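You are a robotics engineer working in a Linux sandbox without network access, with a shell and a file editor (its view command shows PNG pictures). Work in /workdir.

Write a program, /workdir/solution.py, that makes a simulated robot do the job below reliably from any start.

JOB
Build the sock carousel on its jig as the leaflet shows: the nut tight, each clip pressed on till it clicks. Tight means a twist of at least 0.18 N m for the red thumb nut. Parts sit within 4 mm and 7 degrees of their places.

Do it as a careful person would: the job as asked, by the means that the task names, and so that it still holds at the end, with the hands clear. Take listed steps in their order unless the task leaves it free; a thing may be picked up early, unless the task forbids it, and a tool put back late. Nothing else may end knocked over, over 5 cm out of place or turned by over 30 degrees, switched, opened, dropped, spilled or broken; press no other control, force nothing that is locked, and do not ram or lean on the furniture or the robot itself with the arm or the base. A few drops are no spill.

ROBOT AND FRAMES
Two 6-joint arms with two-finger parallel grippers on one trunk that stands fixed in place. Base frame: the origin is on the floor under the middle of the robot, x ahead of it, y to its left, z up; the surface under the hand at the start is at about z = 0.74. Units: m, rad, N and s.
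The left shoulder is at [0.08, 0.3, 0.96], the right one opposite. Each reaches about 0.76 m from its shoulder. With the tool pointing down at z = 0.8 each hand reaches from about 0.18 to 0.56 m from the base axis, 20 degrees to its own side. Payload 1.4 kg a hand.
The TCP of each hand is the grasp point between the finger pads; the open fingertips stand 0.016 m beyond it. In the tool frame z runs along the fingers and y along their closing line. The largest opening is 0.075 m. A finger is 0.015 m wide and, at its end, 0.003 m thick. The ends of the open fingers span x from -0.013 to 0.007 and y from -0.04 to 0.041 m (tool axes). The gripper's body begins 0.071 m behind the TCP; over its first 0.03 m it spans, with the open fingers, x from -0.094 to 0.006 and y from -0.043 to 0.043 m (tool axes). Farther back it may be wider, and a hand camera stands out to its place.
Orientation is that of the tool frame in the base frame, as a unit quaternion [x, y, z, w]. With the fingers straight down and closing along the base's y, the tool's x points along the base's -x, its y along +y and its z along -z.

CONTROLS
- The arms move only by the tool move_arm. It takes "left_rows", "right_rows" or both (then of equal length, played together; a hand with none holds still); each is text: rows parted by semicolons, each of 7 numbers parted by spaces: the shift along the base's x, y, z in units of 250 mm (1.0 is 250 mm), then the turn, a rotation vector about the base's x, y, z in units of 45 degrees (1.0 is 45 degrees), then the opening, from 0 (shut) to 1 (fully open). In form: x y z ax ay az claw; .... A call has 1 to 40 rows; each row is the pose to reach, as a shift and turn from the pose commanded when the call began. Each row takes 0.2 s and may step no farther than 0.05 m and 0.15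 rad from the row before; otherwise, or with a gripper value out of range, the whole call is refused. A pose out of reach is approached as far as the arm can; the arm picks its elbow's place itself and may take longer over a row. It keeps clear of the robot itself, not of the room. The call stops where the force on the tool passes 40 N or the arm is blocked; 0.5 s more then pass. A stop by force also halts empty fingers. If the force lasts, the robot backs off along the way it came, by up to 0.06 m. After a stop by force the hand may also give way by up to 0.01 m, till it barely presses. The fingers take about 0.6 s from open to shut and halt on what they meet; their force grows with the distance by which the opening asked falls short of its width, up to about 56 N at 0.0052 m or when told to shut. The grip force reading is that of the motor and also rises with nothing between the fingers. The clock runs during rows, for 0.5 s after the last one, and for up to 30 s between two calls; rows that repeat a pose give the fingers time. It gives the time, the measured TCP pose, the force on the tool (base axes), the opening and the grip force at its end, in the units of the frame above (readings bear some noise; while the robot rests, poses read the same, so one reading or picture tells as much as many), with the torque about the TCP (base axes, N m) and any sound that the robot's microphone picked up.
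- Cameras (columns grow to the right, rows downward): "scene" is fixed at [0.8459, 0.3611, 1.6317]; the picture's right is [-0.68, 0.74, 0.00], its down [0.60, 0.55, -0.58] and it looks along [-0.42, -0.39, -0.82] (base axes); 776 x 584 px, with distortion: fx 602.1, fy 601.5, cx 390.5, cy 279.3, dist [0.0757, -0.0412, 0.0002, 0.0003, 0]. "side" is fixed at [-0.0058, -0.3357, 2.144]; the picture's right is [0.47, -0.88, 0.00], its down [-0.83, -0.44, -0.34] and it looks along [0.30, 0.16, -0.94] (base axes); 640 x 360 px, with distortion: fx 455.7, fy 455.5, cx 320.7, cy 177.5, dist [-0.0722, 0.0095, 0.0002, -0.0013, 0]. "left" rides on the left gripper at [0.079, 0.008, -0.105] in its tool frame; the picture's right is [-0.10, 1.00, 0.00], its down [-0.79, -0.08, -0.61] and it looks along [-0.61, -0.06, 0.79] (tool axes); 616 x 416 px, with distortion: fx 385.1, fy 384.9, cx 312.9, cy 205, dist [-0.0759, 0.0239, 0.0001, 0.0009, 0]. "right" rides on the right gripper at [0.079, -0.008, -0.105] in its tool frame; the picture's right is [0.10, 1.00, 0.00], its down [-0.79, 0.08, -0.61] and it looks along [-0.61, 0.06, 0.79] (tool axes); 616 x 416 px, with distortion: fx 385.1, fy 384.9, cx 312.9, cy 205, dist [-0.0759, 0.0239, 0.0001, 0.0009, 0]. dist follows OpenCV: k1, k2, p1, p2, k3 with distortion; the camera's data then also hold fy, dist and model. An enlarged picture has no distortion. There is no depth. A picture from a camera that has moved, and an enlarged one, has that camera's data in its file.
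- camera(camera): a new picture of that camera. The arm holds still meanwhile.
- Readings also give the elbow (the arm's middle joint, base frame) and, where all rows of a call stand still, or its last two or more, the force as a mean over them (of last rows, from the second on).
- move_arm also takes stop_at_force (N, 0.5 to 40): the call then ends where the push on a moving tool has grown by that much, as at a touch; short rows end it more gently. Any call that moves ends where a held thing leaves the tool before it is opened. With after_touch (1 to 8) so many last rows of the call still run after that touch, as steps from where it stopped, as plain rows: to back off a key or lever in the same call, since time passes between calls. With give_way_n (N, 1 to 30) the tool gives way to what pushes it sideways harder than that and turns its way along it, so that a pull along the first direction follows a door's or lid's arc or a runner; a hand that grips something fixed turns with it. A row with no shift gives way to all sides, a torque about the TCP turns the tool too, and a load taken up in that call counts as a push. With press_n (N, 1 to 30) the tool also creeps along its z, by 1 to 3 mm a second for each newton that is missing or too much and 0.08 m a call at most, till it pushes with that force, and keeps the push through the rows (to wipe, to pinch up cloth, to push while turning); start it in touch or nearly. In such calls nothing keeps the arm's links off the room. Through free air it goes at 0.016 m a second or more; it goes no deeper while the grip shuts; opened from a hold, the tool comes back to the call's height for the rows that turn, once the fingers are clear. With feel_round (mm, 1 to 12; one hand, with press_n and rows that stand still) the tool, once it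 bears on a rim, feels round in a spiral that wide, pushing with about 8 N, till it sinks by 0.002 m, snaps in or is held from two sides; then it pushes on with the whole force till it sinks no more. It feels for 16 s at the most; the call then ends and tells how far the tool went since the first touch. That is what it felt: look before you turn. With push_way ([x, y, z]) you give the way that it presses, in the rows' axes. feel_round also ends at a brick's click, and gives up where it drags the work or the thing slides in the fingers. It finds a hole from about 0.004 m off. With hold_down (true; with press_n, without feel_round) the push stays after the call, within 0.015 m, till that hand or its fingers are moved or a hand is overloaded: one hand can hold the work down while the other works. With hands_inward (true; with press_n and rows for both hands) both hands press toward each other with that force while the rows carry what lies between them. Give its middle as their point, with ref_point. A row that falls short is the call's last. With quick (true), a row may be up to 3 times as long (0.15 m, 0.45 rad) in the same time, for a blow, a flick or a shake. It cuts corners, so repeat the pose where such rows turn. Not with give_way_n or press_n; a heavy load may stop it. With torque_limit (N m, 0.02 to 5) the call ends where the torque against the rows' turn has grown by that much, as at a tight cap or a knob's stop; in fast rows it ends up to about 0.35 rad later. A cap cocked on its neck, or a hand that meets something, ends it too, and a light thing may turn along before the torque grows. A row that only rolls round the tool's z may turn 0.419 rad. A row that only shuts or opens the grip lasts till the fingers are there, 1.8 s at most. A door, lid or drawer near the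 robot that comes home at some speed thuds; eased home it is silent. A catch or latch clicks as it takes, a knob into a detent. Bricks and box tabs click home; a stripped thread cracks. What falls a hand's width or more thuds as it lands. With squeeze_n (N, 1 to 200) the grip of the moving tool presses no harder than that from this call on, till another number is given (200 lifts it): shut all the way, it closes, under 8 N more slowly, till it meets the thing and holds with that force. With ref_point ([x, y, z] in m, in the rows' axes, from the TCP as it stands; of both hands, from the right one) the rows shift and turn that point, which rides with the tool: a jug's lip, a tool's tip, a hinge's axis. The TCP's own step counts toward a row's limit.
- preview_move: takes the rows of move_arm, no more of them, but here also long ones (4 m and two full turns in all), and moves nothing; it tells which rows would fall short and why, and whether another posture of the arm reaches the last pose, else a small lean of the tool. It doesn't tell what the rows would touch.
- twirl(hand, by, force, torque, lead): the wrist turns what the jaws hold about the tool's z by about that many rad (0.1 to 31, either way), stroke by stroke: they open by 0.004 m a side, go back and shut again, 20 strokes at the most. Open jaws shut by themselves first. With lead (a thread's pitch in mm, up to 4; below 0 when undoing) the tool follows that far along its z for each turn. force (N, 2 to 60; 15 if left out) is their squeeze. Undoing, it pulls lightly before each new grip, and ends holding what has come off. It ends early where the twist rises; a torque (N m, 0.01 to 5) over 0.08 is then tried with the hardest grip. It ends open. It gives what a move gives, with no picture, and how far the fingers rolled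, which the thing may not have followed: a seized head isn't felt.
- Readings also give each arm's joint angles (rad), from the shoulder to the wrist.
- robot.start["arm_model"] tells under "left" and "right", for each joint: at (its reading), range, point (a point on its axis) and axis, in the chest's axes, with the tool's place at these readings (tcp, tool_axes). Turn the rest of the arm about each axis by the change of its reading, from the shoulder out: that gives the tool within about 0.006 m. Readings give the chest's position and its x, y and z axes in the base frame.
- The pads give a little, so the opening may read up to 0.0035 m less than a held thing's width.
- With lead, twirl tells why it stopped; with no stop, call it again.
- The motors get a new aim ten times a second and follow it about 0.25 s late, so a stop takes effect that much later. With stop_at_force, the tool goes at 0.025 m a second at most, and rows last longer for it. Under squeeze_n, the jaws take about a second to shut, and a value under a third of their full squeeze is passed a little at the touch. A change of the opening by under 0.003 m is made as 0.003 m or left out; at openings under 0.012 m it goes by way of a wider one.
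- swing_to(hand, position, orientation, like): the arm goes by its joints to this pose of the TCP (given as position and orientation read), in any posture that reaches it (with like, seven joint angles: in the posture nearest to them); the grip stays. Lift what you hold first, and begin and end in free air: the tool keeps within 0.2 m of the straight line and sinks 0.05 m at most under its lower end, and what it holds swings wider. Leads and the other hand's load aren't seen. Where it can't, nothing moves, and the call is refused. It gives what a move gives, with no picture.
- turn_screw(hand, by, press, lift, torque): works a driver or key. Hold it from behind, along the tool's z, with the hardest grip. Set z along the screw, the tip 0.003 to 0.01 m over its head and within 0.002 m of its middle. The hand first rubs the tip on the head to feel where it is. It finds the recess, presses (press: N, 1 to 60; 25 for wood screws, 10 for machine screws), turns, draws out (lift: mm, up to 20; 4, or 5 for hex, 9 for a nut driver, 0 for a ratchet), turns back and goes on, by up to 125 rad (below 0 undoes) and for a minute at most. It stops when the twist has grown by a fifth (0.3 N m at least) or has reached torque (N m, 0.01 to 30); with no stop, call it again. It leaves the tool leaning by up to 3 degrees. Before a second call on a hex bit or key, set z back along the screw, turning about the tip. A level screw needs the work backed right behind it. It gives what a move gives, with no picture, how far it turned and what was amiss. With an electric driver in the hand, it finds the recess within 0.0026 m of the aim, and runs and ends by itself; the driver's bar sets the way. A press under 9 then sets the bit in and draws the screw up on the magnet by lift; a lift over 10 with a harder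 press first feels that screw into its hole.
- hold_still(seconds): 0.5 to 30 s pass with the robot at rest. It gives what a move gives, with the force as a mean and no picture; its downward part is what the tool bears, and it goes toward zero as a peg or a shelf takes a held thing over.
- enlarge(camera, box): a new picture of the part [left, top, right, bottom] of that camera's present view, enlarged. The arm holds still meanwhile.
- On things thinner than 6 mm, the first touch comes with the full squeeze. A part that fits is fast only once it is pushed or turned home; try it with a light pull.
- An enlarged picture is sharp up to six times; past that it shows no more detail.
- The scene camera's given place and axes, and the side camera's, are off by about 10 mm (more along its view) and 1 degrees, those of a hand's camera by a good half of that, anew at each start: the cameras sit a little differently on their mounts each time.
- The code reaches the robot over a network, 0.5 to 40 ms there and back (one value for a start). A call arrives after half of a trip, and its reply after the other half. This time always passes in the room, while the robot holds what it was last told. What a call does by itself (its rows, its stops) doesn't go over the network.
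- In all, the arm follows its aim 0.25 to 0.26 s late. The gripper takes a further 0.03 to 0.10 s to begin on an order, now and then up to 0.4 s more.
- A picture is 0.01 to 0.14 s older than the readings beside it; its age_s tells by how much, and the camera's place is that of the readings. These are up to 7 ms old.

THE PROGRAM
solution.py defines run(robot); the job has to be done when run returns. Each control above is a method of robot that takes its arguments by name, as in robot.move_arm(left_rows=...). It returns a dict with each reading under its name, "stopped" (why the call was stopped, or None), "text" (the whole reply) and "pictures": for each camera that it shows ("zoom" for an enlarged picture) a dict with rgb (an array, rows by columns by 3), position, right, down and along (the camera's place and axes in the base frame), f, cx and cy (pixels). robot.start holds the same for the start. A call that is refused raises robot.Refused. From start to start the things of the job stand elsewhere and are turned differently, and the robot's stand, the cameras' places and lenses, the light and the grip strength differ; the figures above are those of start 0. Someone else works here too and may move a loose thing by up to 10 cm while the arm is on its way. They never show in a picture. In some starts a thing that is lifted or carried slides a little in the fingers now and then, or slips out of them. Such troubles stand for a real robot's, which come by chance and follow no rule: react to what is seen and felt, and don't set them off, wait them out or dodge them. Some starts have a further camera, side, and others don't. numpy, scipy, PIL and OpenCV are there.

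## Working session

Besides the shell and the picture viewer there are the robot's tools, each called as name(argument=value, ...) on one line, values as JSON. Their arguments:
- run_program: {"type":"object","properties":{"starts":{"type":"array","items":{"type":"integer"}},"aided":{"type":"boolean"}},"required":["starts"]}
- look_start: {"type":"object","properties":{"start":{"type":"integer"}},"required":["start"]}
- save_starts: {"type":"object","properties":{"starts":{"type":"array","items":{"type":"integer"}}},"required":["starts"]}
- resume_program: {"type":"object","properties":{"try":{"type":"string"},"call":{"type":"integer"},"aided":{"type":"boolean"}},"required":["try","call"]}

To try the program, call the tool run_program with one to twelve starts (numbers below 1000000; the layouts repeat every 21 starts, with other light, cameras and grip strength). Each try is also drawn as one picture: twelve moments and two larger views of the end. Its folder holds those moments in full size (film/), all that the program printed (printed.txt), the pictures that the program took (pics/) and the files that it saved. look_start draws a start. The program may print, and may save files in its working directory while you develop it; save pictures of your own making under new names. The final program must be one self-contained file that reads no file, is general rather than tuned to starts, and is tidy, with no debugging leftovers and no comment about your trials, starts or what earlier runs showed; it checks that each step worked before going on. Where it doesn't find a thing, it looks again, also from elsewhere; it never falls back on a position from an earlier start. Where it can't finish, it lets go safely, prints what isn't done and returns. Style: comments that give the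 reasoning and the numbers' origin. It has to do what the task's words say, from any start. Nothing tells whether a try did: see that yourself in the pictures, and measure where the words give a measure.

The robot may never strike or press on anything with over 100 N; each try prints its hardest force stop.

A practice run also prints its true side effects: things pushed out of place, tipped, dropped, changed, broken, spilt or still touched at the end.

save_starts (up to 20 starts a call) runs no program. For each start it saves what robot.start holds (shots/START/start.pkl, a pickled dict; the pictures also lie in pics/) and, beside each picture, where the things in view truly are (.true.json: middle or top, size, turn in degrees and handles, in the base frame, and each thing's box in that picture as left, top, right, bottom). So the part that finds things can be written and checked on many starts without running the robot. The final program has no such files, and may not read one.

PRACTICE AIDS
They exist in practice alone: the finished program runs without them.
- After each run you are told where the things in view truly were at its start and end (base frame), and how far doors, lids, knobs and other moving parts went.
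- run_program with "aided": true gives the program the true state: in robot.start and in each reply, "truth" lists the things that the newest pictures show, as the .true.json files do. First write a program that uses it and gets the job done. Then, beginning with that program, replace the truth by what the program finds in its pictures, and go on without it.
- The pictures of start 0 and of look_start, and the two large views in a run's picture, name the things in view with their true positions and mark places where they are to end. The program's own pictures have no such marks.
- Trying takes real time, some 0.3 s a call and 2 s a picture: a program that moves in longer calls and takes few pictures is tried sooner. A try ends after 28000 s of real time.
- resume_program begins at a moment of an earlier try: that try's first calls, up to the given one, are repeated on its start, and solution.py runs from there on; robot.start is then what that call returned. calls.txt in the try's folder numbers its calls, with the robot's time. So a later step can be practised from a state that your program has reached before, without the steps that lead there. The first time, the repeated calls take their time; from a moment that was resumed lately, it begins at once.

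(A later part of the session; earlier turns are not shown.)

```bash
cd /workdir; cat src/85_handle.py
```

```text
# ---------------------------------------------------------------- taking and putting

def lift(height):
    return np.r_[0, 0, height, 0, 0, 0]


def likeliest(doubt, levels, misses, play):
    """Where to try a hole on its pin next, and at what height it will touch. doubt is the covariance
    of the aim; levels and misses are the heights and places at which it has landed so far."""
    spots = grid_of(*[np.arange(-6, 6.1, 0.25) * MM] * 2)
    # The height at which it touches settles what the picture left open along its line of sight.
    gain = doubt[:2, 2] / (doubt[2, 2] + (0.6 * MM) ** 2) * bool(levels)
    level = np.percentile(levels, 75) if levels else 0.0
    off = spots - gain * level
    belief = (1 + np.einsum("ij,jk,ik->i", off, np.linalg.inv(doubt[:2, :2] - np.outer(gain, doubt[:2, 2])), off) / 4) ** -3
    for miss in misses:
        belief *= 1 - 0.8 * np.exp(-((spots - miss) ** 2).sum(axis=1) / (2 * play ** 2))
    return spots[cv2.GaussianBlur(belief.reshape(49, 49), (0, 0), 1.25 * play / (0.25 * MM)).argmax()], level


class Handler(Planner):

    def go(self, hand, tool):
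        self.travel(hand, hand.joints_for(tool), 12 * MM)

    def pin_down(self, hand, part):
        """Finds a part's place exactly, and which way round it lies, in an enlarged picture.
        Tells whether it is there."""
        kind = part.kind
        view = hand.zoom(apply(part.place, kind.shape.corners), 10 * MM)
        turns = [np.eye(4)]
        if kind is ARM:
            turns.append(turn(Z, np.pi))
        if kind in CLIPS:
            turns.append(turn(Z, np.pi / 2))
            if not kind.stands(part.place):
                turns += [turn(X if abs(part.place[2, 0]) > 0.7 else Y, np.pi) @ t for t in turns]
        guesses = [part.place @ pose(kind.middle) @ t @ pose(-kind.middle) for t in turns]
        if not kind.stands(part.place) and self.uneven(part.middle):
            guesses = [place for guess in guesses for place in self.propped(view, kind, guess)]
        elif not kind.stands(part.place) and kind in CLIPS:
            guesses = [on_table(*part.middle[:2], heading(guess[:3, 2])) @ kind.nearest_rest(guess) for guess in guesses]
        fits = [self.fit_part(view, kind, guess, self.resting_spread(kind, guess, 2), view.reaches(part.middle, (2, 1.5, 1, 0.7)), [part], True)
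                for guess in guesses]
        part.place, score = max(fits, key=lambda fit: fit[1])
        if len(guesses) > len(turns):
            part.place = self.grounded(view, kind, part.place)
        shown, colour = self.colour_share(view, kind, part.place)
        self.trace("pin", view, [(kind.shape, part.place)], np.reshape([f[1] * 100 for f in fits], (len(turns), -1)).max(axis=1).round(), shown, float(colour), part.middle / MM, (part.place[:3, :3] @ kind.length)[2] / DEG)
        return score > 0.3 or kind is not DISC and score > 0.12 and colour > 0.6

    def inspect(self, view, part):
        """Looks for a part in a hand's newest picture. Tells whether it is there; if not, it is struck off."""
        self.observe(view)
        if part in self.parts and self.pin_down(self.hands[view.camera], part):
            part.sharp = np.inf
        elif part in self.parts:
            self.parts.remove(part)
        return part in self.parts

    def visit(self, part):
        """Finds a part anew, from the best place to see it."""
        part.sharp = np.inf if part.kind.stands(part.place) else 0.0
        return self.inspect(self.close_up(apply(part.place, part.kind.body)), part)

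    def take(self, plan):
        """Looks at the part from close by, and takes it as planned. Tells whether it lay as
        expected; if not, the list of parts has been brought up to date."""
        hand, part, grasp = plan.hand, plan.part, plan.grasp
        self.last_seen = part.middle
        hover = backed(plan.place @ grasp.before, HOVER)
        # Where the rim or the shelf will hide the part from the taking hand, it is looked at beforehand.
        ahead = self.outlook(hand, hand.joints_for(hover), plan.opening)
        hidden = self.in_sight(ahead, apply(part.place, part.kind.body)).mean() < (0.25 if part.kind is ARM else 0.45)
        if hidden and not self.visit(part):
            return False
        hand.opening, self.attempt = plan.opening, (hand, plan.place @ grasp.before)
        self.go(hand, hover)
        if not hidden and not self.inspect(hand.look(), part):
            return False
        # The planned grasp serves as well on a part that is turned about its own axis of symmetry.
        turns = np.arange(0, 360, 3 if part.kind.round else 180 if part.kind in CLIPS else 360) * DEG
        part.place = min((part.place @ turn(Z, a) for a in turns), key=lambda place: norm(gap(plan.place, place)[3:]))
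        tool = part.place @ grasp.before
        change, solids = gap(plan.place @ grasp.before, tool), self.obstacles([part])
        floor = apply(part.place, part.kind.shape.corners)[:, 2].min()
        tool[2, 3] += max(floor + 1.5 * MM - lowest_tip(tool, plan.opening), 0)
        if (norm(change[:3]) > 15 * MM or norm(change[3:]) > 10 * DEG
                or self.room_for(hand, [backed(tool, d * HOVER) for d in (0, 0.3)], with_margin(hand.balls()), solids[1:]) < -1 * MM):
            return False
        hand.settle(backed(tool, 14 * MM), 3 * MM, tries=1)
        miss = hand.settle(tool, 1.5 * MM, 8 * MM, tries=2)
        if abs(grasp.tilt) > 10 * DEG:
            # The upper finger gets past the part only if the lower one stays on the floor as it closes.
            hand.slide(lift(-(plan.opening - grasp.width) / 2 * abs(tool[2, 1]) - 2.5 * MM))
        hand.open(0)
        self.trace("take", None, miss / MM, hand.width, hand.reply[hand.name + "_gripper_force"], hand.force)
        if not max(grasp.width - 5 * MM, 1 * MM) < hand.width < grasp.span + 2.5 * MM:
            hand.open(plan.opening)
            hand.slide(hand.step_to(backed(tool, HOVER)))
            part.sharp, self.fumbles = 0.0, self.fumbles + 1
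            raise Trouble("the fingers didn't close on the " + part.kind.name)
        self.fumbles = 0
        # The closing fingers square the part between them; only its place along them is open.
        off = inv(hand.tool) @ part.place @ grasp.before
        hand.held, hand.grip = part, shift(x=off[0, 3], z=off[2, 3]) @ turn(Y, rotvec(off)[1]) @ inv(grasp.tool)
        hand.slide(np.r_[plan.out, 0, 0, 0], 0.015)
        return True

    def shove(self, part):
        """Pushes a part that no hand can take toward the open table."""
        known = part.place
        # What was known of it may have been wrong.
        if not self.visit(part) or norm(apply(known, part.kind.middle) - part.middle) > 6 * MM:
            return
        lying = not part.kind.stands(part.place) and not self.on_jig(part.middle)
        plan = cheapest((self.plan_shove(part, hand, drag) for drag in (False, True) for hand in self.hands.values() if lying), -0.5)
        if plan is None:
            raise Trouble(f"no {part.kind.name} can be reached")
        hand, (above, near, start, _, end, _) = plan.hand, plan.path
        self.trace("shove", None, hand.name, plan.drag, start[:3, 3] / MM, end[:3, 3] / MM, start[:3, 2], part.middle / MM)
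        hand.opening, hand.grip, self.attempt = 0.0, np.eye(4), (hand, start)
        self.go(hand, above)
        hand.settle(near, 2 * MM, tries=2)
        hand.settle(start, 1.5 * MM, 8 * MM, tries=2)
        if plan.drag:
            # A push of a newton or two makes the part follow; a harder one slips off it.
            self.touch_down(hand, shift(z=-3 * MM) @ start, 2.5 * MM)
        hand.slide(hand.step_to(end @ inv(start) @ hand.tool), 8 * MM, stop_at_force=12)
        self.trace("shoved", None, gap(end, hand.tool)[:3] / MM, hand.force)
        hand.slide(hand.step_to(backed(hand.tool, HOVER)))
        part.place, self.last_seen, self.fumbles = pose(0.7 * plan.shift) @ part.place, part.middle, 0
        self.visit(part)

    def fit_held(self, hand, view):
        """Finds how the part sits in the fingers: it may have slid along them or turned between them."""
        kind, own = hand.held.kind, inv(self.calibration.mount(hand.name))
        schedule = view.reaches(apply(hand.tool, PAD), (2, 1, 0.7))
        blockers = [(hand_shape(view.opening), own, 0.8 * MM), (HUB, inv(view.pose) @ self.jig, 1.5 * MM)]
        across = unit(np.cross(Y, apply(hand.grip, kind.middle) - inv(own)[:3, 3]))
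        slides = np.array([np.r_[across * d, Y * a] for d in np.arange(-10, 10.1, 0.5) * MM for a in np.array([-3, 0, 3]) * DEG])
        ray = unit(apply(own @ hand.grip, kind.middle))

        def moved(grip, x):
            return pose(PAD) @ twist(x[:6]) @ pose(-PAD) @ grip

        def fit(grip):
            # Bevels make a part look some hundredths smaller or larger. A seventh unknown, along
            # the line of sight, takes that up, so that it isn't taken for a slide.
            x, _, (score,) = fit_edges([(view, kind.shape, lambda x: pose(ray * x[6]) @ own @ moved(grip, x), blockers)],
                                       [1.5 * MM, 0.7 * MM, 1.5 * MM, 1.5 * DEG, 2 * DEG, 1.5 * DEG, 4 * MM], schedule, 4.0)
            grip = moved(grip, x)
            return score + (kind is ARM) * self.evidence(view, kind, view.pose @ own @ grip), grip

        score, grip = fit(hand.grip)
        first = score
        # A turn between the pads shows only in the perspective, so it takes a much better fit to believe in one.
        for angle in (0, 9, -9, 18, -18, 27, -27):
            if angle and score > 0.45:
                break
            turned = moved(hand.grip, np.r_[0, 0, 0, Y * angle * DEG])
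            other = fit(moved(turned, search_edges([(view, kind.shape, lambda x: own @ moved(turned, x), blockers)], slides, MM)))
            if other[0] - (0.16 if angle else 0.04) > score:
                score, grip = other[0] - 0.15 * bool(angle), other[1]
        self.trace("held", view, [(kind.shape, view.pose @ own @ grip)], round(first, 2), round(score, 2), gap(hand.grip, grip) / ([MM] * 3 + [DEG] * 3), round(hand.width / MM, 1), self.evidence(view, kind, view.pose @ own @ grip))
        hand.grip = grip

    def ridden(self, motion, place):
        """A place on the hub once that has moved. Till the nut is tight, the arms only follow their pins."""
        moved = motion @ place
        return moved if self.tight else pose(moved[:3, 3], place[:3, :3])

    def follow_hub(self, view, point, radius=35 * MM):
        """The hub has about 2 mm and 4 degrees of play each way in the jig, and every tap moves it. This
        finds it anew, from what lies within a radius of a point in a picture, and moves all that is fitted
        along. Returns its motion, the shift by which everything appears off from this posture, and
        whether enough was seen."""
        eye, centre = inv(view.pose), pose(self.hub[:3, 3])

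        def motion(x):
            return centre @ shift(*x[3:5]) @ turn(Z, x[5]) @ inv(centre)

        targets = [(view, part.kind.shape, lambda x, place=part.place: eye @ pose(x[:3]) @ self.ridden(motion(x), place), self.blockers(view, [part]))
                   for part in self.parts if part.fitted and min(solid.distance(point) for solid in part.solids()) < radius]
        if radius and not self.fitted(NUT):
            targets.append((view, HUB, lambda x: eye @ pose(x[:3]) @ motion(x) @ self.hub, self.blockers(view)))
        rim = (view, RIM, lambda x: eye @ pose(x[:3]) @ self.jig, self.blockers(view))
        steps, out = np.arange(-4, 4.1, 0.5) * MM, (point - centre[:3, 3]) * [1, 1, 0]
        if self.tight and norm(out) > 40 * MM:
            moves = grid_of(steps, np.arange(-10 * DEG, 10 * DEG, 0.5 * MM / norm(out))) @ [np.r_[unit(out), 0, 0, 0], np.eye(6)[5]]
        else:
            moves = grid_of(steps, steps, [0], [0], [0], np.arange(-4, 5, 2) * DEG * (not self.fitted(DISC)))
        # The calibration is good to about 1 mm over the jig, and to 0.5 mm in height.
        x, _, scores = fit_edges(targets + [rim], [1.2 * MM, 1.2 * MM, 0.5 * MM, 0.7 * MM, 0.7 * MM, 4 * DEG],
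                                 [max(r, 4) for r in view.reaches(point, (1.5, 1.2))], 4.0, search_edges(targets or [rim], moves, 0.5 * MM))
        counts = np.array([len(Edges(view, shape, place(x), blockers)) for _, shape, place, blockers in targets or [rim]])
        seen = counts @ scores[:len(counts)] > 0.18 * counts.sum() + 5
        self.trace("target", view, [(shape, view.pose @ place(x)) for _, shape, place, _ in targets + [rim]], round(counts @ scores[:len(counts)] / max(counts.sum(), 1), 2), counts.sum(), x / ([MM] * 5 + [DEG]), gap(self.jig, self.hub)[[0, 1, 5]] / [MM, MM, DEG])
        x = x * seen
        self.hub = motion(x) @ self.hub
        for part in self.parts:
            part.place = self.ridden(motion(x), part.place) if part.fitted else part.place
        return motion(x), x[:3], seen

    def aim(self, plan, entry, height):
        """Brings the held part's hole to a height over its pin, whose top is entry above the part's
        goal. Returns the goal as seen from there, and the covariance of what the picture leaves open."""
        hand = plan.hand
        for _ in range(3):
            hand.settle(shift(z=entry + height + 9 * MM) @ plan.goal @ inv(hand.grip), 3 * MM, 0.01, 1)
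            hand.slide(hand.step_to(shift(z=entry + height) @ plan.goal @ inv(hand.grip)), 5 * MM)
            top = plan.goal[:3, 3] + entry * Z
            view = hand.zoom(np.array([top, apply(hand.tool, PAD)]), (35 if self.fitted(DISC) else 25) * MM)
            self.fit_held(hand, view)
            motion, error, seen = self.follow_hub(view, top)
            plan.goal = self.ridden(motion, plan.goal)
            # A part that has turned in the fingers, or a pin that has moved far, is looked at again.
            if norm(apply(motion, top) - top) < 5 * MM and norm(gap(plan.goal, hand.tool @ hand.grip)[3:5]) < 5 * DEG:
                ray = unit(top - view.pose[:3, 3])
                return pose(error) @ plan.goal, ((0.7 if seen else 1.7) * MM) ** 2 * np.eye(3) + (2.5 * MM) ** 2 * np.outer(ray, ray)
        raise Trouble(f"the {plan.part.kind.name} can't be lined up")

    def tap_on(self, hand, goal, doubt, entry, travel, first=None):
        """Taps the part on the pin till it sinks. Each move ends about 1 mm off at random, and a part
        that is pressed on the pin's top sticks there; so it is lifted between taps, and each tap
        goes where the hole is likeliest after the misses so far. travel is how far it sinks freely;
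        first, if given, is a spot beside the hole at which to feel for the pin's height.
        Returns how far the command then lies below the hand, or None if it didn't go on."""
        top, enough = shift(z=entry) @ goal, travel - min(4.5 * MM, 0.45 * travel)
        here, idle = gap(top, hand.tool @ hand.grip), hand.force[2]
        # bound is where the command so far would bring the part in free air.
        bound, upright, depth, levels, misses = here[:3].copy(), -here[3:], 5.5 * MM, [], []
        for _ in range(8):
            spot, level = likeliest(doubt, levels, misses, 0.6 * MM)
            feeling = first is not None and not levels
            over = np.r_[np.r_[first if feeling else spot, level + 5 * MM] - bound, upright]
            step = over + lift(-5 * MM - depth)
            hand.play([over * [0, 0, 1, 0, 0, 0] if levels else over / 2, over, step, step])
            bound, upright = bound + step[:3], 0 * upright
            landed, push = gap(top, hand.tool @ hand.grip), hand.force[2] - idle
            self.trace("tap", None, (first if feeling else spot) / MM, landed[:2] / MM, landed[2] / MM, push)
            height = landed[2]
            if height < level - 0.8 * MM and not feeling or push < 1.5:
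                # Follow it down for as long as it goes.
                while height > level - travel + 1.5 * MM:
                    more = np.clip((height - level + travel) / 2 + 2 * MM, 4 * MM, 6 * MM)
                    hand.slide(lift(-more), rest=1)
                    bound[2] -= more
                    before, height = height, gap(top, hand.tool @ hand.grip)[2]
                    self.trace("more", None, gap(top, hand.tool @ hand.grip)[:2] / MM, height / MM, hand.force[2] - idle)
                    if before - height < 0.4 * more:
                        break
                if height < level - enough and not feeling:
                    return height - bound[2]
            levels.append(height)
            misses.append(landed[:2])
            bound[:2] += 0.4 * (landed[:2] - bound[:2])
            # The arm gives about 1 mm for each newton, and a tap is to push with about 4 N.
            depth = np.clip(depth + 0.3 * (4 - push) * MM, 4 * MM, 8 * MM)
            if feeling and height < -4.5 * MM:
                break
        hand.slide(lift(max(*levels, 0) + 15 * MM - bound[2]))
        return None

    def seat(self, plan, entry, travel, height=7 * MM, feel=0.0):
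        """Puts the held part's hole over its pin. Returns how far the command then lies below the hand."""
        hand = plan.hand
        self.go(hand, shift(z=entry + height + 9 * MM) @ plan.goal @ inv(hand.grip))
        for attempt in range(4):
            goal, doubt = self.aim(plan, entry, height + 4 * MM * (attempt % 3))
            lag = self.tap_on(hand, goal, doubt, entry, travel, (rot(Z * 2.1 * attempt) @ X * feel)[:2] if feel else None)
            if lag is not None:
                return lag
        raise Trouble(f"the {plan.part.kind.name} doesn't go on")

    def touch_down(self, hand, goal, lag):
        """Lowers the held part on its goal till the hand stays behind its command by lag or more. Returns by how much."""
        bound = height = gap(goal, hand.tool @ hand.grip)[2]
        while height - bound < lag and bound > -15 * MM:
            more = max(height, 0) + 1 * MM + lag - (height - bound)
            hand.slide(lift(-more), 4 * MM, rest=1)
            bound, height = bound - more, gap(goal, hand.tool @ hand.grip)[2]
        return height - bound

    def set_down(self, plan):
        """Puts the held part down on a level top, with a light touch."""
        hand = plan.hand
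        for _ in range(2):
            self.go(hand, shift(z=20 * MM) @ plan.goal @ inv(hand.grip))
            self.fit_held(hand, hand.zoom(apply(hand.tool @ hand.grip, plan.part.kind.shape.corners), 8 * MM))
            if norm(gap(plan.goal, hand.tool @ hand.grip)[3:]) < 6 * DEG:
                break
        hand.settle(shift(z=5 * MM) @ plan.goal @ inv(hand.grip), 2 * MM, 0.01, 2)
        lag = self.touch_down(hand, plan.goal, 2.5 * MM)
        self.trace("set", None, gap(plan.goal, hand.tool @ hand.grip) / ([MM] * 3 + [DEG] * 3), lag / MM, hand.force)
        self.let_go(plan, lag)

    def let_go(self, plan, lag):
        """Opens the fingers and draws back. lag is how far the command lies below the hand."""
        hand, part = plan.hand, plan.part
        if lag > 4 * MM:
            hand.slide(lift(lag - 3 * MM), 0.015)
        part.place, part.sharp, hand.held = plan.goal, np.inf, None
        self.last_laid, self.last_seen = part, part.middle
        hand.open(plan.release)
        hand.slide(hand.step_to(backed(hand.tool, HOVER)), 0.015)

    def lay_aside(self, hand):
        """Puts the held part down wherever the present grip allows."""
        part, solids = hand.held, self.obstacles()
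        grasp = SimpleNamespace(kind=part.kind, tool=inv(hand.grip), lean=0.0)
        stops = np.vstack([self.table_stops(part, rest) for rest in part.kind.rests]
                          + ([self.rim_stops(part), self.table_stops(part, np.eye(4))] if part.kind in CLIPS else []))
        costs = self.put_effort(hand, stops, [grasp])[:, 0]
        for k in np.argsort(costs)[:np.isfinite(costs).sum()][:200]:
            tool = stops[k] @ grasp.tool
            release, _ = self.opening_for(hand, tool, hand.width, solids)
            if release and self.room_for(hand, [tool, shift(z=20 * MM) @ tool], with_margin(hand_balls(hand.name, hand.width)), solids) > 0:
                return self.set_down(SimpleNamespace(hand=hand, part=part, goal=stops[k], release=release))
        raise Trouble("there is no place for the " + part.kind.name)

    def lower_here(self, hand):
        """The last way to be rid of a part: straight down till it touches something."""
        lowest = apply(hand.tool @ hand.grip, hand.held.kind.shape.corners)[:, 2].min()
        with contextlib.suppress(Trouble):
            hand.slide(lift(TABLE - 5 * MM - lowest), 0.02, stop_at_force=6)

    def track_down(self, hand):
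        """Finds a part that has left the fingers: straight under them, or else near by."""
        part, hand.held = hand.held, None
        place = part.kind.levelled(hand.tool @ hand.grip)
        corners = apply(place, part.kind.shape.corners)
        part.place = shift(z=self.support(corners).max() - corners[:, 2].min()) @ place
        self.last_seen, known = part.middle, sum(other.kind is part.kind for other in self.parts)
        hand.open(max(hand.width, 20 * MM) + 10 * MM)
        with contextlib.suppress(Trouble):
            hand.slide(hand.step_to(backed(hand.tool, HOVER)))
        if not self.visit(part):
            self.search(part.kind, 0.25, known)

    def recover(self):
        """Empties the hands after a step has gone wrong."""
        for hand in self.hands.values():
            for _ in range(2):
                if hand.held is not None and hand.width > 1 * MM:
                    with contextlib.suppress(Trouble):
                        self.lay_aside(hand)
            if hand.held is not None and hand.width > 1 * MM:
                self.lower_here(hand)
            if hand.held is not None:
                self.track_down(hand)
```

```bash
cd /workdir; cat src/80_plan.py
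```

```text
# ---------------------------------------------------------------- choosing grasps

# The middle of a pad's contact, and the corners of a fingertip, in the tool's frame.
PAD = np.array([0.5, 0, 10]) * MM
TIP = np.array([(6.2, 0, 15.5), (-4.5, 0, 15.5), (-17.9, 0, 2.4)]) * MM
HOVER = 40 * MM
# The turn that the nut gets in the grasp that has brought it.
FIRST_STROKE = 40 * DEG


def lowest_tip(tool, opening):
    return apply(tool, TIP)[:, 2].min() - abs(tool[2, 1]) * (opening / 2 + 3 * MM)


def grips_on(kind, place, rough):
    """Where a part at rest can be taken: a point, a closing line and the width there (in the
    part's frame), the height that the fingertips stay above, a cost, and by how many degrees
    the closing line may be swivelled and tilted off that line. Rough grips are good enough to
    carry a part, but not to fit it."""
    floor = apply(place, kind.shape.corners)[:, 2].min()
    level = [axis for axis in (X, Y, Z) if abs((place[:3, :3] @ axis)[2]) < 0.5]
    round_about = [rot(Z * a) @ X for a in np.arange(0, 180, 15) * DEG]
    # A tilt has to leave the upper fingertip 2.5 mm under the part's top when the lower one is on the floor.
    swivel, tilt = (45, 24) if rough else (0, 0)
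    if kind.round:
        point, width, under, tilt = (8.5, 25.5, 4, tilt / 2) if kind is DISC else (11, 28, 3 if rough else 5, tilt * 2 / 3)
        return [(point * MM * Z, axis, width * MM, floor + under * MM, 0, 0, tilt) for axis in round_about]
    if kind is ARM:
        # Near the hole, the push on the pin has little lever to turn the arm in the fingers.
        spots = [(x, abs(x - 53) / 120) for x in (0, 22, 37, 66, 85, 110)] if rough else [(x, (x - 22) / 60) for x in (22, 29, 37, 66, 80)]
        return ([(np.array([x, 0, 5.5]) * MM, axis, (13.8 if axis is Y else 11) * MM, floor, cost, swivel, tilt / 2)
                 for x, cost in spots for axis in level if axis is not X]
                + [(np.array([INNER_PEG, 0, 16]) * MM, axis, 5 * MM, floor + ARM_TOP * MM, 0.6, 0, 0) for axis in round_about if rough])
    if kind.stands(place):
        shares, tilt = ((0.5, 0), (0.62, 0.3)), 0
    else:
        shares = ((0.5, 0), (0.72, 0.1), (0.3, 0.1), (0.11, 0.3)) if rough else ((0.72, 0), (0.6, 0.15), (0.45, 0.4), (0.25, 0.7))
    return [(share * kind.high[2] * Z, axis, 2 * kind.high[0] - 1.5 * MM, floor, cost, swivel, tilt)
            for share, cost in shares for axis in level if axis is not Z] + [(kind.middle, Z, kind.high[2], floor, 0.4, 0, 0)] * (rough and level[-1] is Z)


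def grasps_of(kind, place, rough=False):
    """Grasps on a part, leaning about the closing line by any angle that may be of use. In the
    part's frame, tool is the hand's pose once the part is held, and before its pose as the fingers
    close; they differ where the fingers come askew and square the part between them."""
    place = kind.levelled(place)
    grasps, back = [], inv(place)
    for point, axis, width, floor, cost, most_swivel, most_tilt in grips_on(kind, place, rough):
        centre = apply(place, point)
        for way in (1, -1):
            line = way * place[:3, :3] @ axis
            upright, along = aimed(-Z + (Z @ line) * line, np.cross(line, -Z)), unit(np.cross(line, Z))
            for swivel, tilt in grid_of(*(np.unique(np.linspace(-most, most, 7)) * DEG for most in (most_swivel, most_tilt))):
                askew = pose(centre) @ turn(Z, swivel) @ turn(along, tilt) @ pose(-centre)
                # Coming askew, a 15 mm wide finger has to pass a corner of the part.
                span = (width + 15 * MM * abs(np.sin(swivel))) / np.cos(swivel) + 9 * MM * abs(np.sin(tilt))
                up = askew[:3, :3] @ Z
                for lean in np.arange(-48, 49, 6) * DEG:
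                    axes = rot(line * lean) @ upright
                    tool = pose(centre - axes @ PAD, axes)
                    before = askew @ tool
                    tool[2, 3] += max(floor + 1.5 * MM - lowest_tip(tool, 0), 0)
                    before[:3, 3] += up / up[2] * max(floor + 1.5 * MM - lowest_tip(before, (span + 8 * MM) * bool(tilt)), 0)
                    tool = back @ tool
                    # With the camera on the far side from an arm's hole, the fingers hide the pin.
                    blind = kind is ARM and tool[0, 0] > 0 and not rough
                    # The camera looks 35 degrees off the fingers; with more lean that way it sees the part edge on.
                    grazing = ramp(-lean, 20 * DEG, 48 * DEG)
                    grasps.append(SimpleNamespace(kind=kind, tool=tool, before=back @ before, width=width, span=span, lean=lean,
                                                  swivel=swivel, tilt=tilt, squared=back @ askew @ place,
                                                  cost=cost + 0.3 * lean ** 2 + 0.6 * (blind + grazing) + 1.2 * swivel ** 2 + 8 * tilt ** 2))
    return grasps


def with_margin(balls):
    """The farther a point is from the fingertips, the less exactly its place is known."""
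    return balls + np.outer(0.5 * MM + 0.05 * np.maximum(15 * MM - balls[:, 2], 0), [0, 0, 0, 1])


def backed(tool, distance):
    return tool @ shift(z=-distance)


def cheapest(plans, good=1.0):
    """The first of the plans that is good enough, or else the cheapest; None if there is none."""
    best = None
    for plan in filter(None, plans):
        best = plan if best is None or plan.cost < best.cost else best
        if best.cost < good:
            break
    return best


class Planner(Finder):
    """Chooses a hand and a grasp that serve both to take a part and to put it in its place."""

    def effort(self, hand, tools):
        """How awkward poses are for an arm; the more so near one that has failed before."""
        cost = strain(self.calibration.rough_joints(hand.name, tools))
        for tool in (tool for other, tool in self.shunned if other is hand):
            near = np.linalg.norm(tools[..., :3, 3] - tool[:3, 3], axis=-1) < 15 * MM
            cost = cost + 1.0 * near * ((tools[..., :3, :3] * tool[:3, :3]).sum(axis=(-2, -1)) > 1 + 2 * np.cos(20 * DEG))
        return cost

    def rooms_for(self, hand, tools, balls, solids):
        """The clearance of a hand and its arm in each pose, also from the arm itself; -1 where it can't reach."""
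        postures = self.calibration.rough_joints(hand.name, tools)
        rooms, some = np.full(tools.shape[:-2], -1.0), np.isfinite(strain(postures))
        balls, postures = carried(tools[some], balls), postures[some]
        rooms[some] = np.min([clearance(balls, solids), clearance(arm_balls(hand.name, postures), solids) - 12 * MM,
                              own_room(hand.name, postures, balls)], axis=0)
        return rooms

    def room_for(self, hand, tools, balls, solids):
        return self.rooms_for(hand, np.array(tools), balls, solids).min()

    def opening_for(self, hand, tool, width, solids):
        """The widest useful opening with which the fingers pass the neighbours on their way in
        or out, and the cost of the squeeze. None if there is no room."""
        way = [backed(tool, d * HOVER) for d in (0, 0.2, 0.5, 1)]
        for spare, cost in ((8, 0), (6, 0.1), (4, 0.4), (2.5, 1.0)):
            opening = width + 2 * spare * MM
            balls = with_margin(hand_balls(hand.name, opening))
            if self.room_for(hand, way, balls, solids) > 0:
                # What merely is under the fingertips doesn't count as near.
                near = clearance(carried(shift(z=3 * MM) @ tool, balls), solids)
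                return opening, cost + 0.6 * float(1 - ramp(near, 0, 3 * MM))
        return None, np.inf

    def way_out(self, hand, tool, grasp, solids):
        """A shift that takes a gripped part clear: straight up, or else back along the fingers."""
        balls = np.vstack([with_margin(hand_balls(hand.name, grasp.width)), carried(inv(grasp.tool), grasp.kind.balls)])
        away = unit((tool[:3, 3] - self.jig[:3, 3]) * [1, 1, 0])
        for way in (Z, -tool[:3, 2], unit(Z + away), unit(Z + X), unit(0.5 * Z + away), unit(0.5 * Z + X)):
            if self.room_for(hand, [pose(way * d * HOVER) @ tool for d in (0.3, 0.6, 1)], balls, solids) > -0.5 * MM:
                return way * HOVER
        return None

    def take_effort(self, hand, places, grasps):
        tools = np.asarray(places)[..., None, :, :] @ np.array([g.before for g in grasps])
        return self.effort(hand, tools) + self.effort(hand, backed(tools, HOVER)) + [g.cost for g in grasps]

    def rough_grasps(self, part):
        """The best few of the many rough grasps on a part for which a hand has room."""
        grasps, solids, chosen = grasps_of(part.kind, part.place, True), self.obstacles([part]), []
        # The part needs room to swing round, too; the first solids are the table and the robot.
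        swung = part.place @ np.array([grasp.squared for grasp in grasps]) @ pose(part.kind.middle)
        balls = carried(pose(-part.kind.middle), part.kind.balls[::4])
        room = min(clearance(carried(part.place, part.kind.balls), solids[1:]), 0) - 2 * MM
        swings = clearance(carried(swung, balls), solids[1:]) > room
        for hand in self.hands.values():
            costs, found = np.where(swings, self.take_effort(hand, part.place, grasps), np.inf), []
            order = np.argsort(costs)[:np.isfinite(costs).sum()]
            shut, wide = (with_margin(hand_balls(hand.name, opening))[::3] for opening in (0, WIDEST))
            for some in np.array_split(order, len(order) // 200 + 1) if len(order) else []:
                tools = part.place @ np.array([grasps[i].before for i in some])
                shares = np.array([(grasps[i].span + 5 * MM) / WIDEST for i in some])[:, None, None]
                free = clearance(carried(tools, shut + shares * (wide - shut)), solids, MM) > 0
                found += [grasps[i] for i, tool in zip(some[free], tools[free]) if self.opening_for(hand, tool, grasps[i].span, solids)[0]]
                if len(found) > 60:
                    break
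            chosen += found
        return chosen

    def put_effort(self, hand, goals, grasps):
        tools = np.asarray(goals)[:, None] @ np.array([g.tool for g in grasps])
        costs = self.effort(hand, tools) + self.effort(hand, shift(z=HOVER) @ tools)
        if grasps[0].kind is NUT and goals[0][2, 3] > JIG_TOP:
            # With more lean the camera doesn't see the stud under the nut, or the fingers don't hold it level.
            costs += [0 if -25 * DEG < g.lean < 7 * DEG else np.inf for g in grasps]
            costs += self.effort(hand, (np.asarray(goals) @ turn(Z, -FIRST_STROKE))[:, None] @ np.array([g.tool for g in grasps]))
        return costs

    def plan(self, part, place, goals, prices=0.0, then=None, limit=5.0, grasps=None):
        """The cheapest way to take a part from a place to one of the goals, or None.

        prices are the goals' own costs. then(goal) gives the cost of what is to follow, where
        the price was only a first guess at it."""
        solids, grasps = self.obstacles([part]), grasps or grasps_of(part.kind, place)
        prices, options = np.broadcast_to(prices, len(goals)), []
        for hand in self.hands.values():
            first = self.take_effort(hand, place, grasps)
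            some = np.flatnonzero(first < limit)
            if len(some):
                costs = first[some] + self.put_effort(hand, goals, [grasps[i] for i in some]) + prices[:, None]
                options += [(costs[j, i], hand, some[i], j) for j, i in np.argwhere(costs < limit)]
        options.sort(key=lambda option: option[0])
        takes, sequels, best, tried = {}, {}, None, 0
        for cost, hand, i, j in options:
            if cost >= limit - 0.1 or tried > (60 if best else 600):
                break
            grasp = grasps[i]
            if (hand, i) not in takes:
                opening, extra = self.opening_for(hand, place @ grasp.before, grasp.span, solids)
                out = self.way_out(hand, place @ grasp.before, grasp, solids) if opening else None
                takes[hand, i] = opening, out, np.inf if out is None else extra + 0.3 * (1 - out[2] / HOVER)
            opening, out, extra = takes[hand, i]
            cost += extra
            if cost + sequels.get(j, 0) >= limit:
                continue
            tried += 1
            if self.room_for(hand, [shift(z=d * HOVER) @ goals[j] @ grasp.tool for d in (0, 0.4, 1)],
                             with_margin(hand_balls(hand.name, grasp.width)), solids) < 0:
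                continue
            release, extra = self.opening_for(hand, goals[j] @ grasp.tool, grasp.width, solids)
            cost += extra / 2
            if then and cost < limit and j not in sequels:
                sequels[j] = max(then(goals[j]) - prices[j], 0)
            cost += sequels.get(j, 0)
            if cost < limit:
                limit = cost
                best = SimpleNamespace(cost=cost, hand=hand, part=part, place=place, grasp=grasp, opening=opening, out=out,
                                       goal=goals[j], release=release, final=then is None)
        return best

    def plan_via(self, part, stops, goals, rough=False):
        """A plan to set a part down at one of the stops, from which it can be taken to a goal."""
        first = self.rough_grasps(part) if rough else grasps_of(part.kind, part.place)
        if not len(stops) or not len(goals) or not first:
            return None
        grasps = grasps_of(part.kind, stops[0])
        prices = np.min([self.take_effort(hand, stops, grasps) + self.put_effort(hand, goals, grasps).min(axis=0)
                         for hand in self.hands.values()], axis=(0, 2))

        def then(stop):
            sequel = self.plan(part, stop, goals)
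            return sequel.cost if sequel else np.inf

        return self.plan(part, part.place, stops, prices, then, 8.0, first)

    def open_spots(self, solids):
        """Spots on the bare table, within easy reach and well clear of the solids."""
        spots = grid_of(np.arange(0.26, 0.56, 0.04), np.arange(-0.56, 0.57, 0.04), [TABLE + 10 * MM])
        room = clearance(np.c_[spots, 0 * spots[:, 0]][:, None], solids, 0.1)
        return spots[(room > 0.035) & [self.on_table(s, 0.07) for s in spots]]

    def table_stops(self, part, rest=None):
        """Places on the table where a part can be laid."""
        kind, solids = part.kind, self.obstacles([part])[1:]
        rest = kind.nearest_rest(part.place) if rest is None else rest
        spots = self.random.permutation(self.open_spots(solids))[:40]
        stops = np.array([on_table(x, y, yaw) @ rest for x, y, _ in spots for yaw in np.arange(0, 360, 30) * DEG]).reshape(-1, 4, 4)
        return stops[clearance(carried(stops, kind.balls), solids) > 0.022]

    def rim_stops(self, part):
        """Free places on the jig's rim, between the arms, where a clip can be stood up."""
        stops = np.array([self.jig @ turn(Z, (k + 0.5) * SLOT_TURN + aside * DEG) @ shift(r * MM) @ turn(Z, yaw * DEG)
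                          for k in range(5) for r, aside in ((112, -10), (112, 10), (88, 0)) for yaw in range(0, 360, 15)])
        others = [s for other in self.parts if other is not part for s in other.solids()]
        return stops[clearance(carried(stops, part.kind.balls), others) > 12 * MM]

    def shoves(self, part):
        """The pushes, of up to 50 mm, that have a free way and bring a part nearer to the open table:
        for each its direction (three numbers), its length and what it gains."""
        solids, lengths = self.obstacles([part])[1:], np.arange(0, 51, 10) * MM
        spots = self.open_spots(solids)
        for way in (rot(Z * a * DEG) @ X for a in range(0, 360, 20)):
            room = clearance(carried(np.array([pose(way * length) @ part.place for length in lengths]), part.kind.balls), solids)
            length = lengths[np.argmin(np.r_[room > min(room[0], 8 * MM) - 1 * MM, False]) - 1]
            before, after = (np.linalg.norm(spots - part.middle - way * d, axis=1).min(initial=1.0) for d in (0, length))
            if length > 15 * MM and (before - after > 0.3 * length or after < 0.03):
                yield *way, length, before - after

    def shove_path(self, part, way, length, angles, share, berth):
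        """The poses of a push, from above its start to above its end. It meets the part at a share of
        the way from its middle to its end. The fingertips come down a berth away from it; with no
        berth they come down on it, and drag it."""
        kind, points = part.kind, apply(part.place, part.kind.balls[:, :3])
        spot = apply(part.place, kind.middle + share * kind.length * (kind.high - kind.middle))
        if berth:
            spots = spot - np.outer(np.arange(0, 130, 2) * MM, way)
            beside = (np.abs(apply(inv(part.place), spots) - kind.middle) > kind.high - kind.middle).any(axis=1)
            spot, floor = spots[beside.argmax()] - berth * way, points[:, 2].min()
        else:
            floor = points[np.linalg.norm((points - spot)[:, :2], axis=1) < 10 * MM, 2].max(initial=spot[2])
        tool = turn(Z, angles[0]) @ turn(Y, angles[1]) @ turn(Z, angles[2]) @ pose(rotation=DOWN) @ pose(-TIP[:2].mean(axis=0))
        start = pose((*spot[:2], floor + 3 * MM - lowest_tip(tool, 0))) @ tool
        middle, end = (pose(way * s * (max(berth - 5 * MM, 0) + length)) @ start for s in (0.5, 1))
        return [backed(start, HOVER), backed(start, 12 * MM), start, middle, end, backed(end, HOVER)]

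    def plan_shove(self, part, hand, drag):
        """A plan to push or drag a part with the shut fingertips, which reach where a grasp has no room.
        Such places are narrow, so the best of some random tries are varied till they fit."""
        shoves, solids, balls = np.array(list(self.shoves(part))), self.obstacles([part]), with_margin(hand_balls(hand.name, 0))
        if not len(shoves):
            return None
        # A try: which push, the share of its length, three angles of the tool, the place along the part, the berth.
        low, high = np.array([(0, len(shoves) - 0.01), (0.5, 1), (-4, 4), (0, 70 * DEG), (-4, 4), (-0.8, 0.8), (0, 0) if drag else (8 * MM, 35 * MM)]).T
        tries = self.random.uniform(low, high, (3000, 7))
        for spread in (0.08, 0.05, 0.03, 0.02, 0.01, 0.005, 0.003):
            pushes, some = shoves[tries[:, 0].astype(int)], balls[::4] if spread > 0.01 else balls
            paths = np.array([self.shove_path(part, push[:3], push[3] * t[1], t[2:5], *t[5:]) for push, t in zip(pushes, tries)])
            rooms = np.minimum(self.rooms_for(hand, paths, some, solids).min(axis=1), clearance(carried(paths[:, :3], some), part.solids()).min(axis=1))
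            # Fingers that lean over the part press it down rather than along, and a push near its end only turns it.
            overhang = 1.0 if drag else 2 * np.maximum(-(paths[:, 0, :3, 2] * pushes[:, :3]).sum(axis=1), 0)
            costs = (np.minimum(self.effort(hand, paths).max(axis=1), 9) + overhang + np.abs(tries[:, 5])
                     - pushes[:, 4] * tries[:, 1] / 0.03 + np.maximum(2 * MM - rooms, 0) / MM)
            best = np.argsort(costs)[:25]
            k, shifts = best[0], pushes[:, :3] * pushes[:, 3:4] * tries[:, 1:2]
            varied = tries[best] + spread * (high - low) * self.random.normal(size=(16, 25, 7))
            tries = np.vstack([tries[best], *np.clip(varied, low, high)])
        return SimpleNamespace(cost=costs[k], hand=hand, path=paths[k], drag=drag, shift=shifts[k]) if rooms[k] > 0 else None
```

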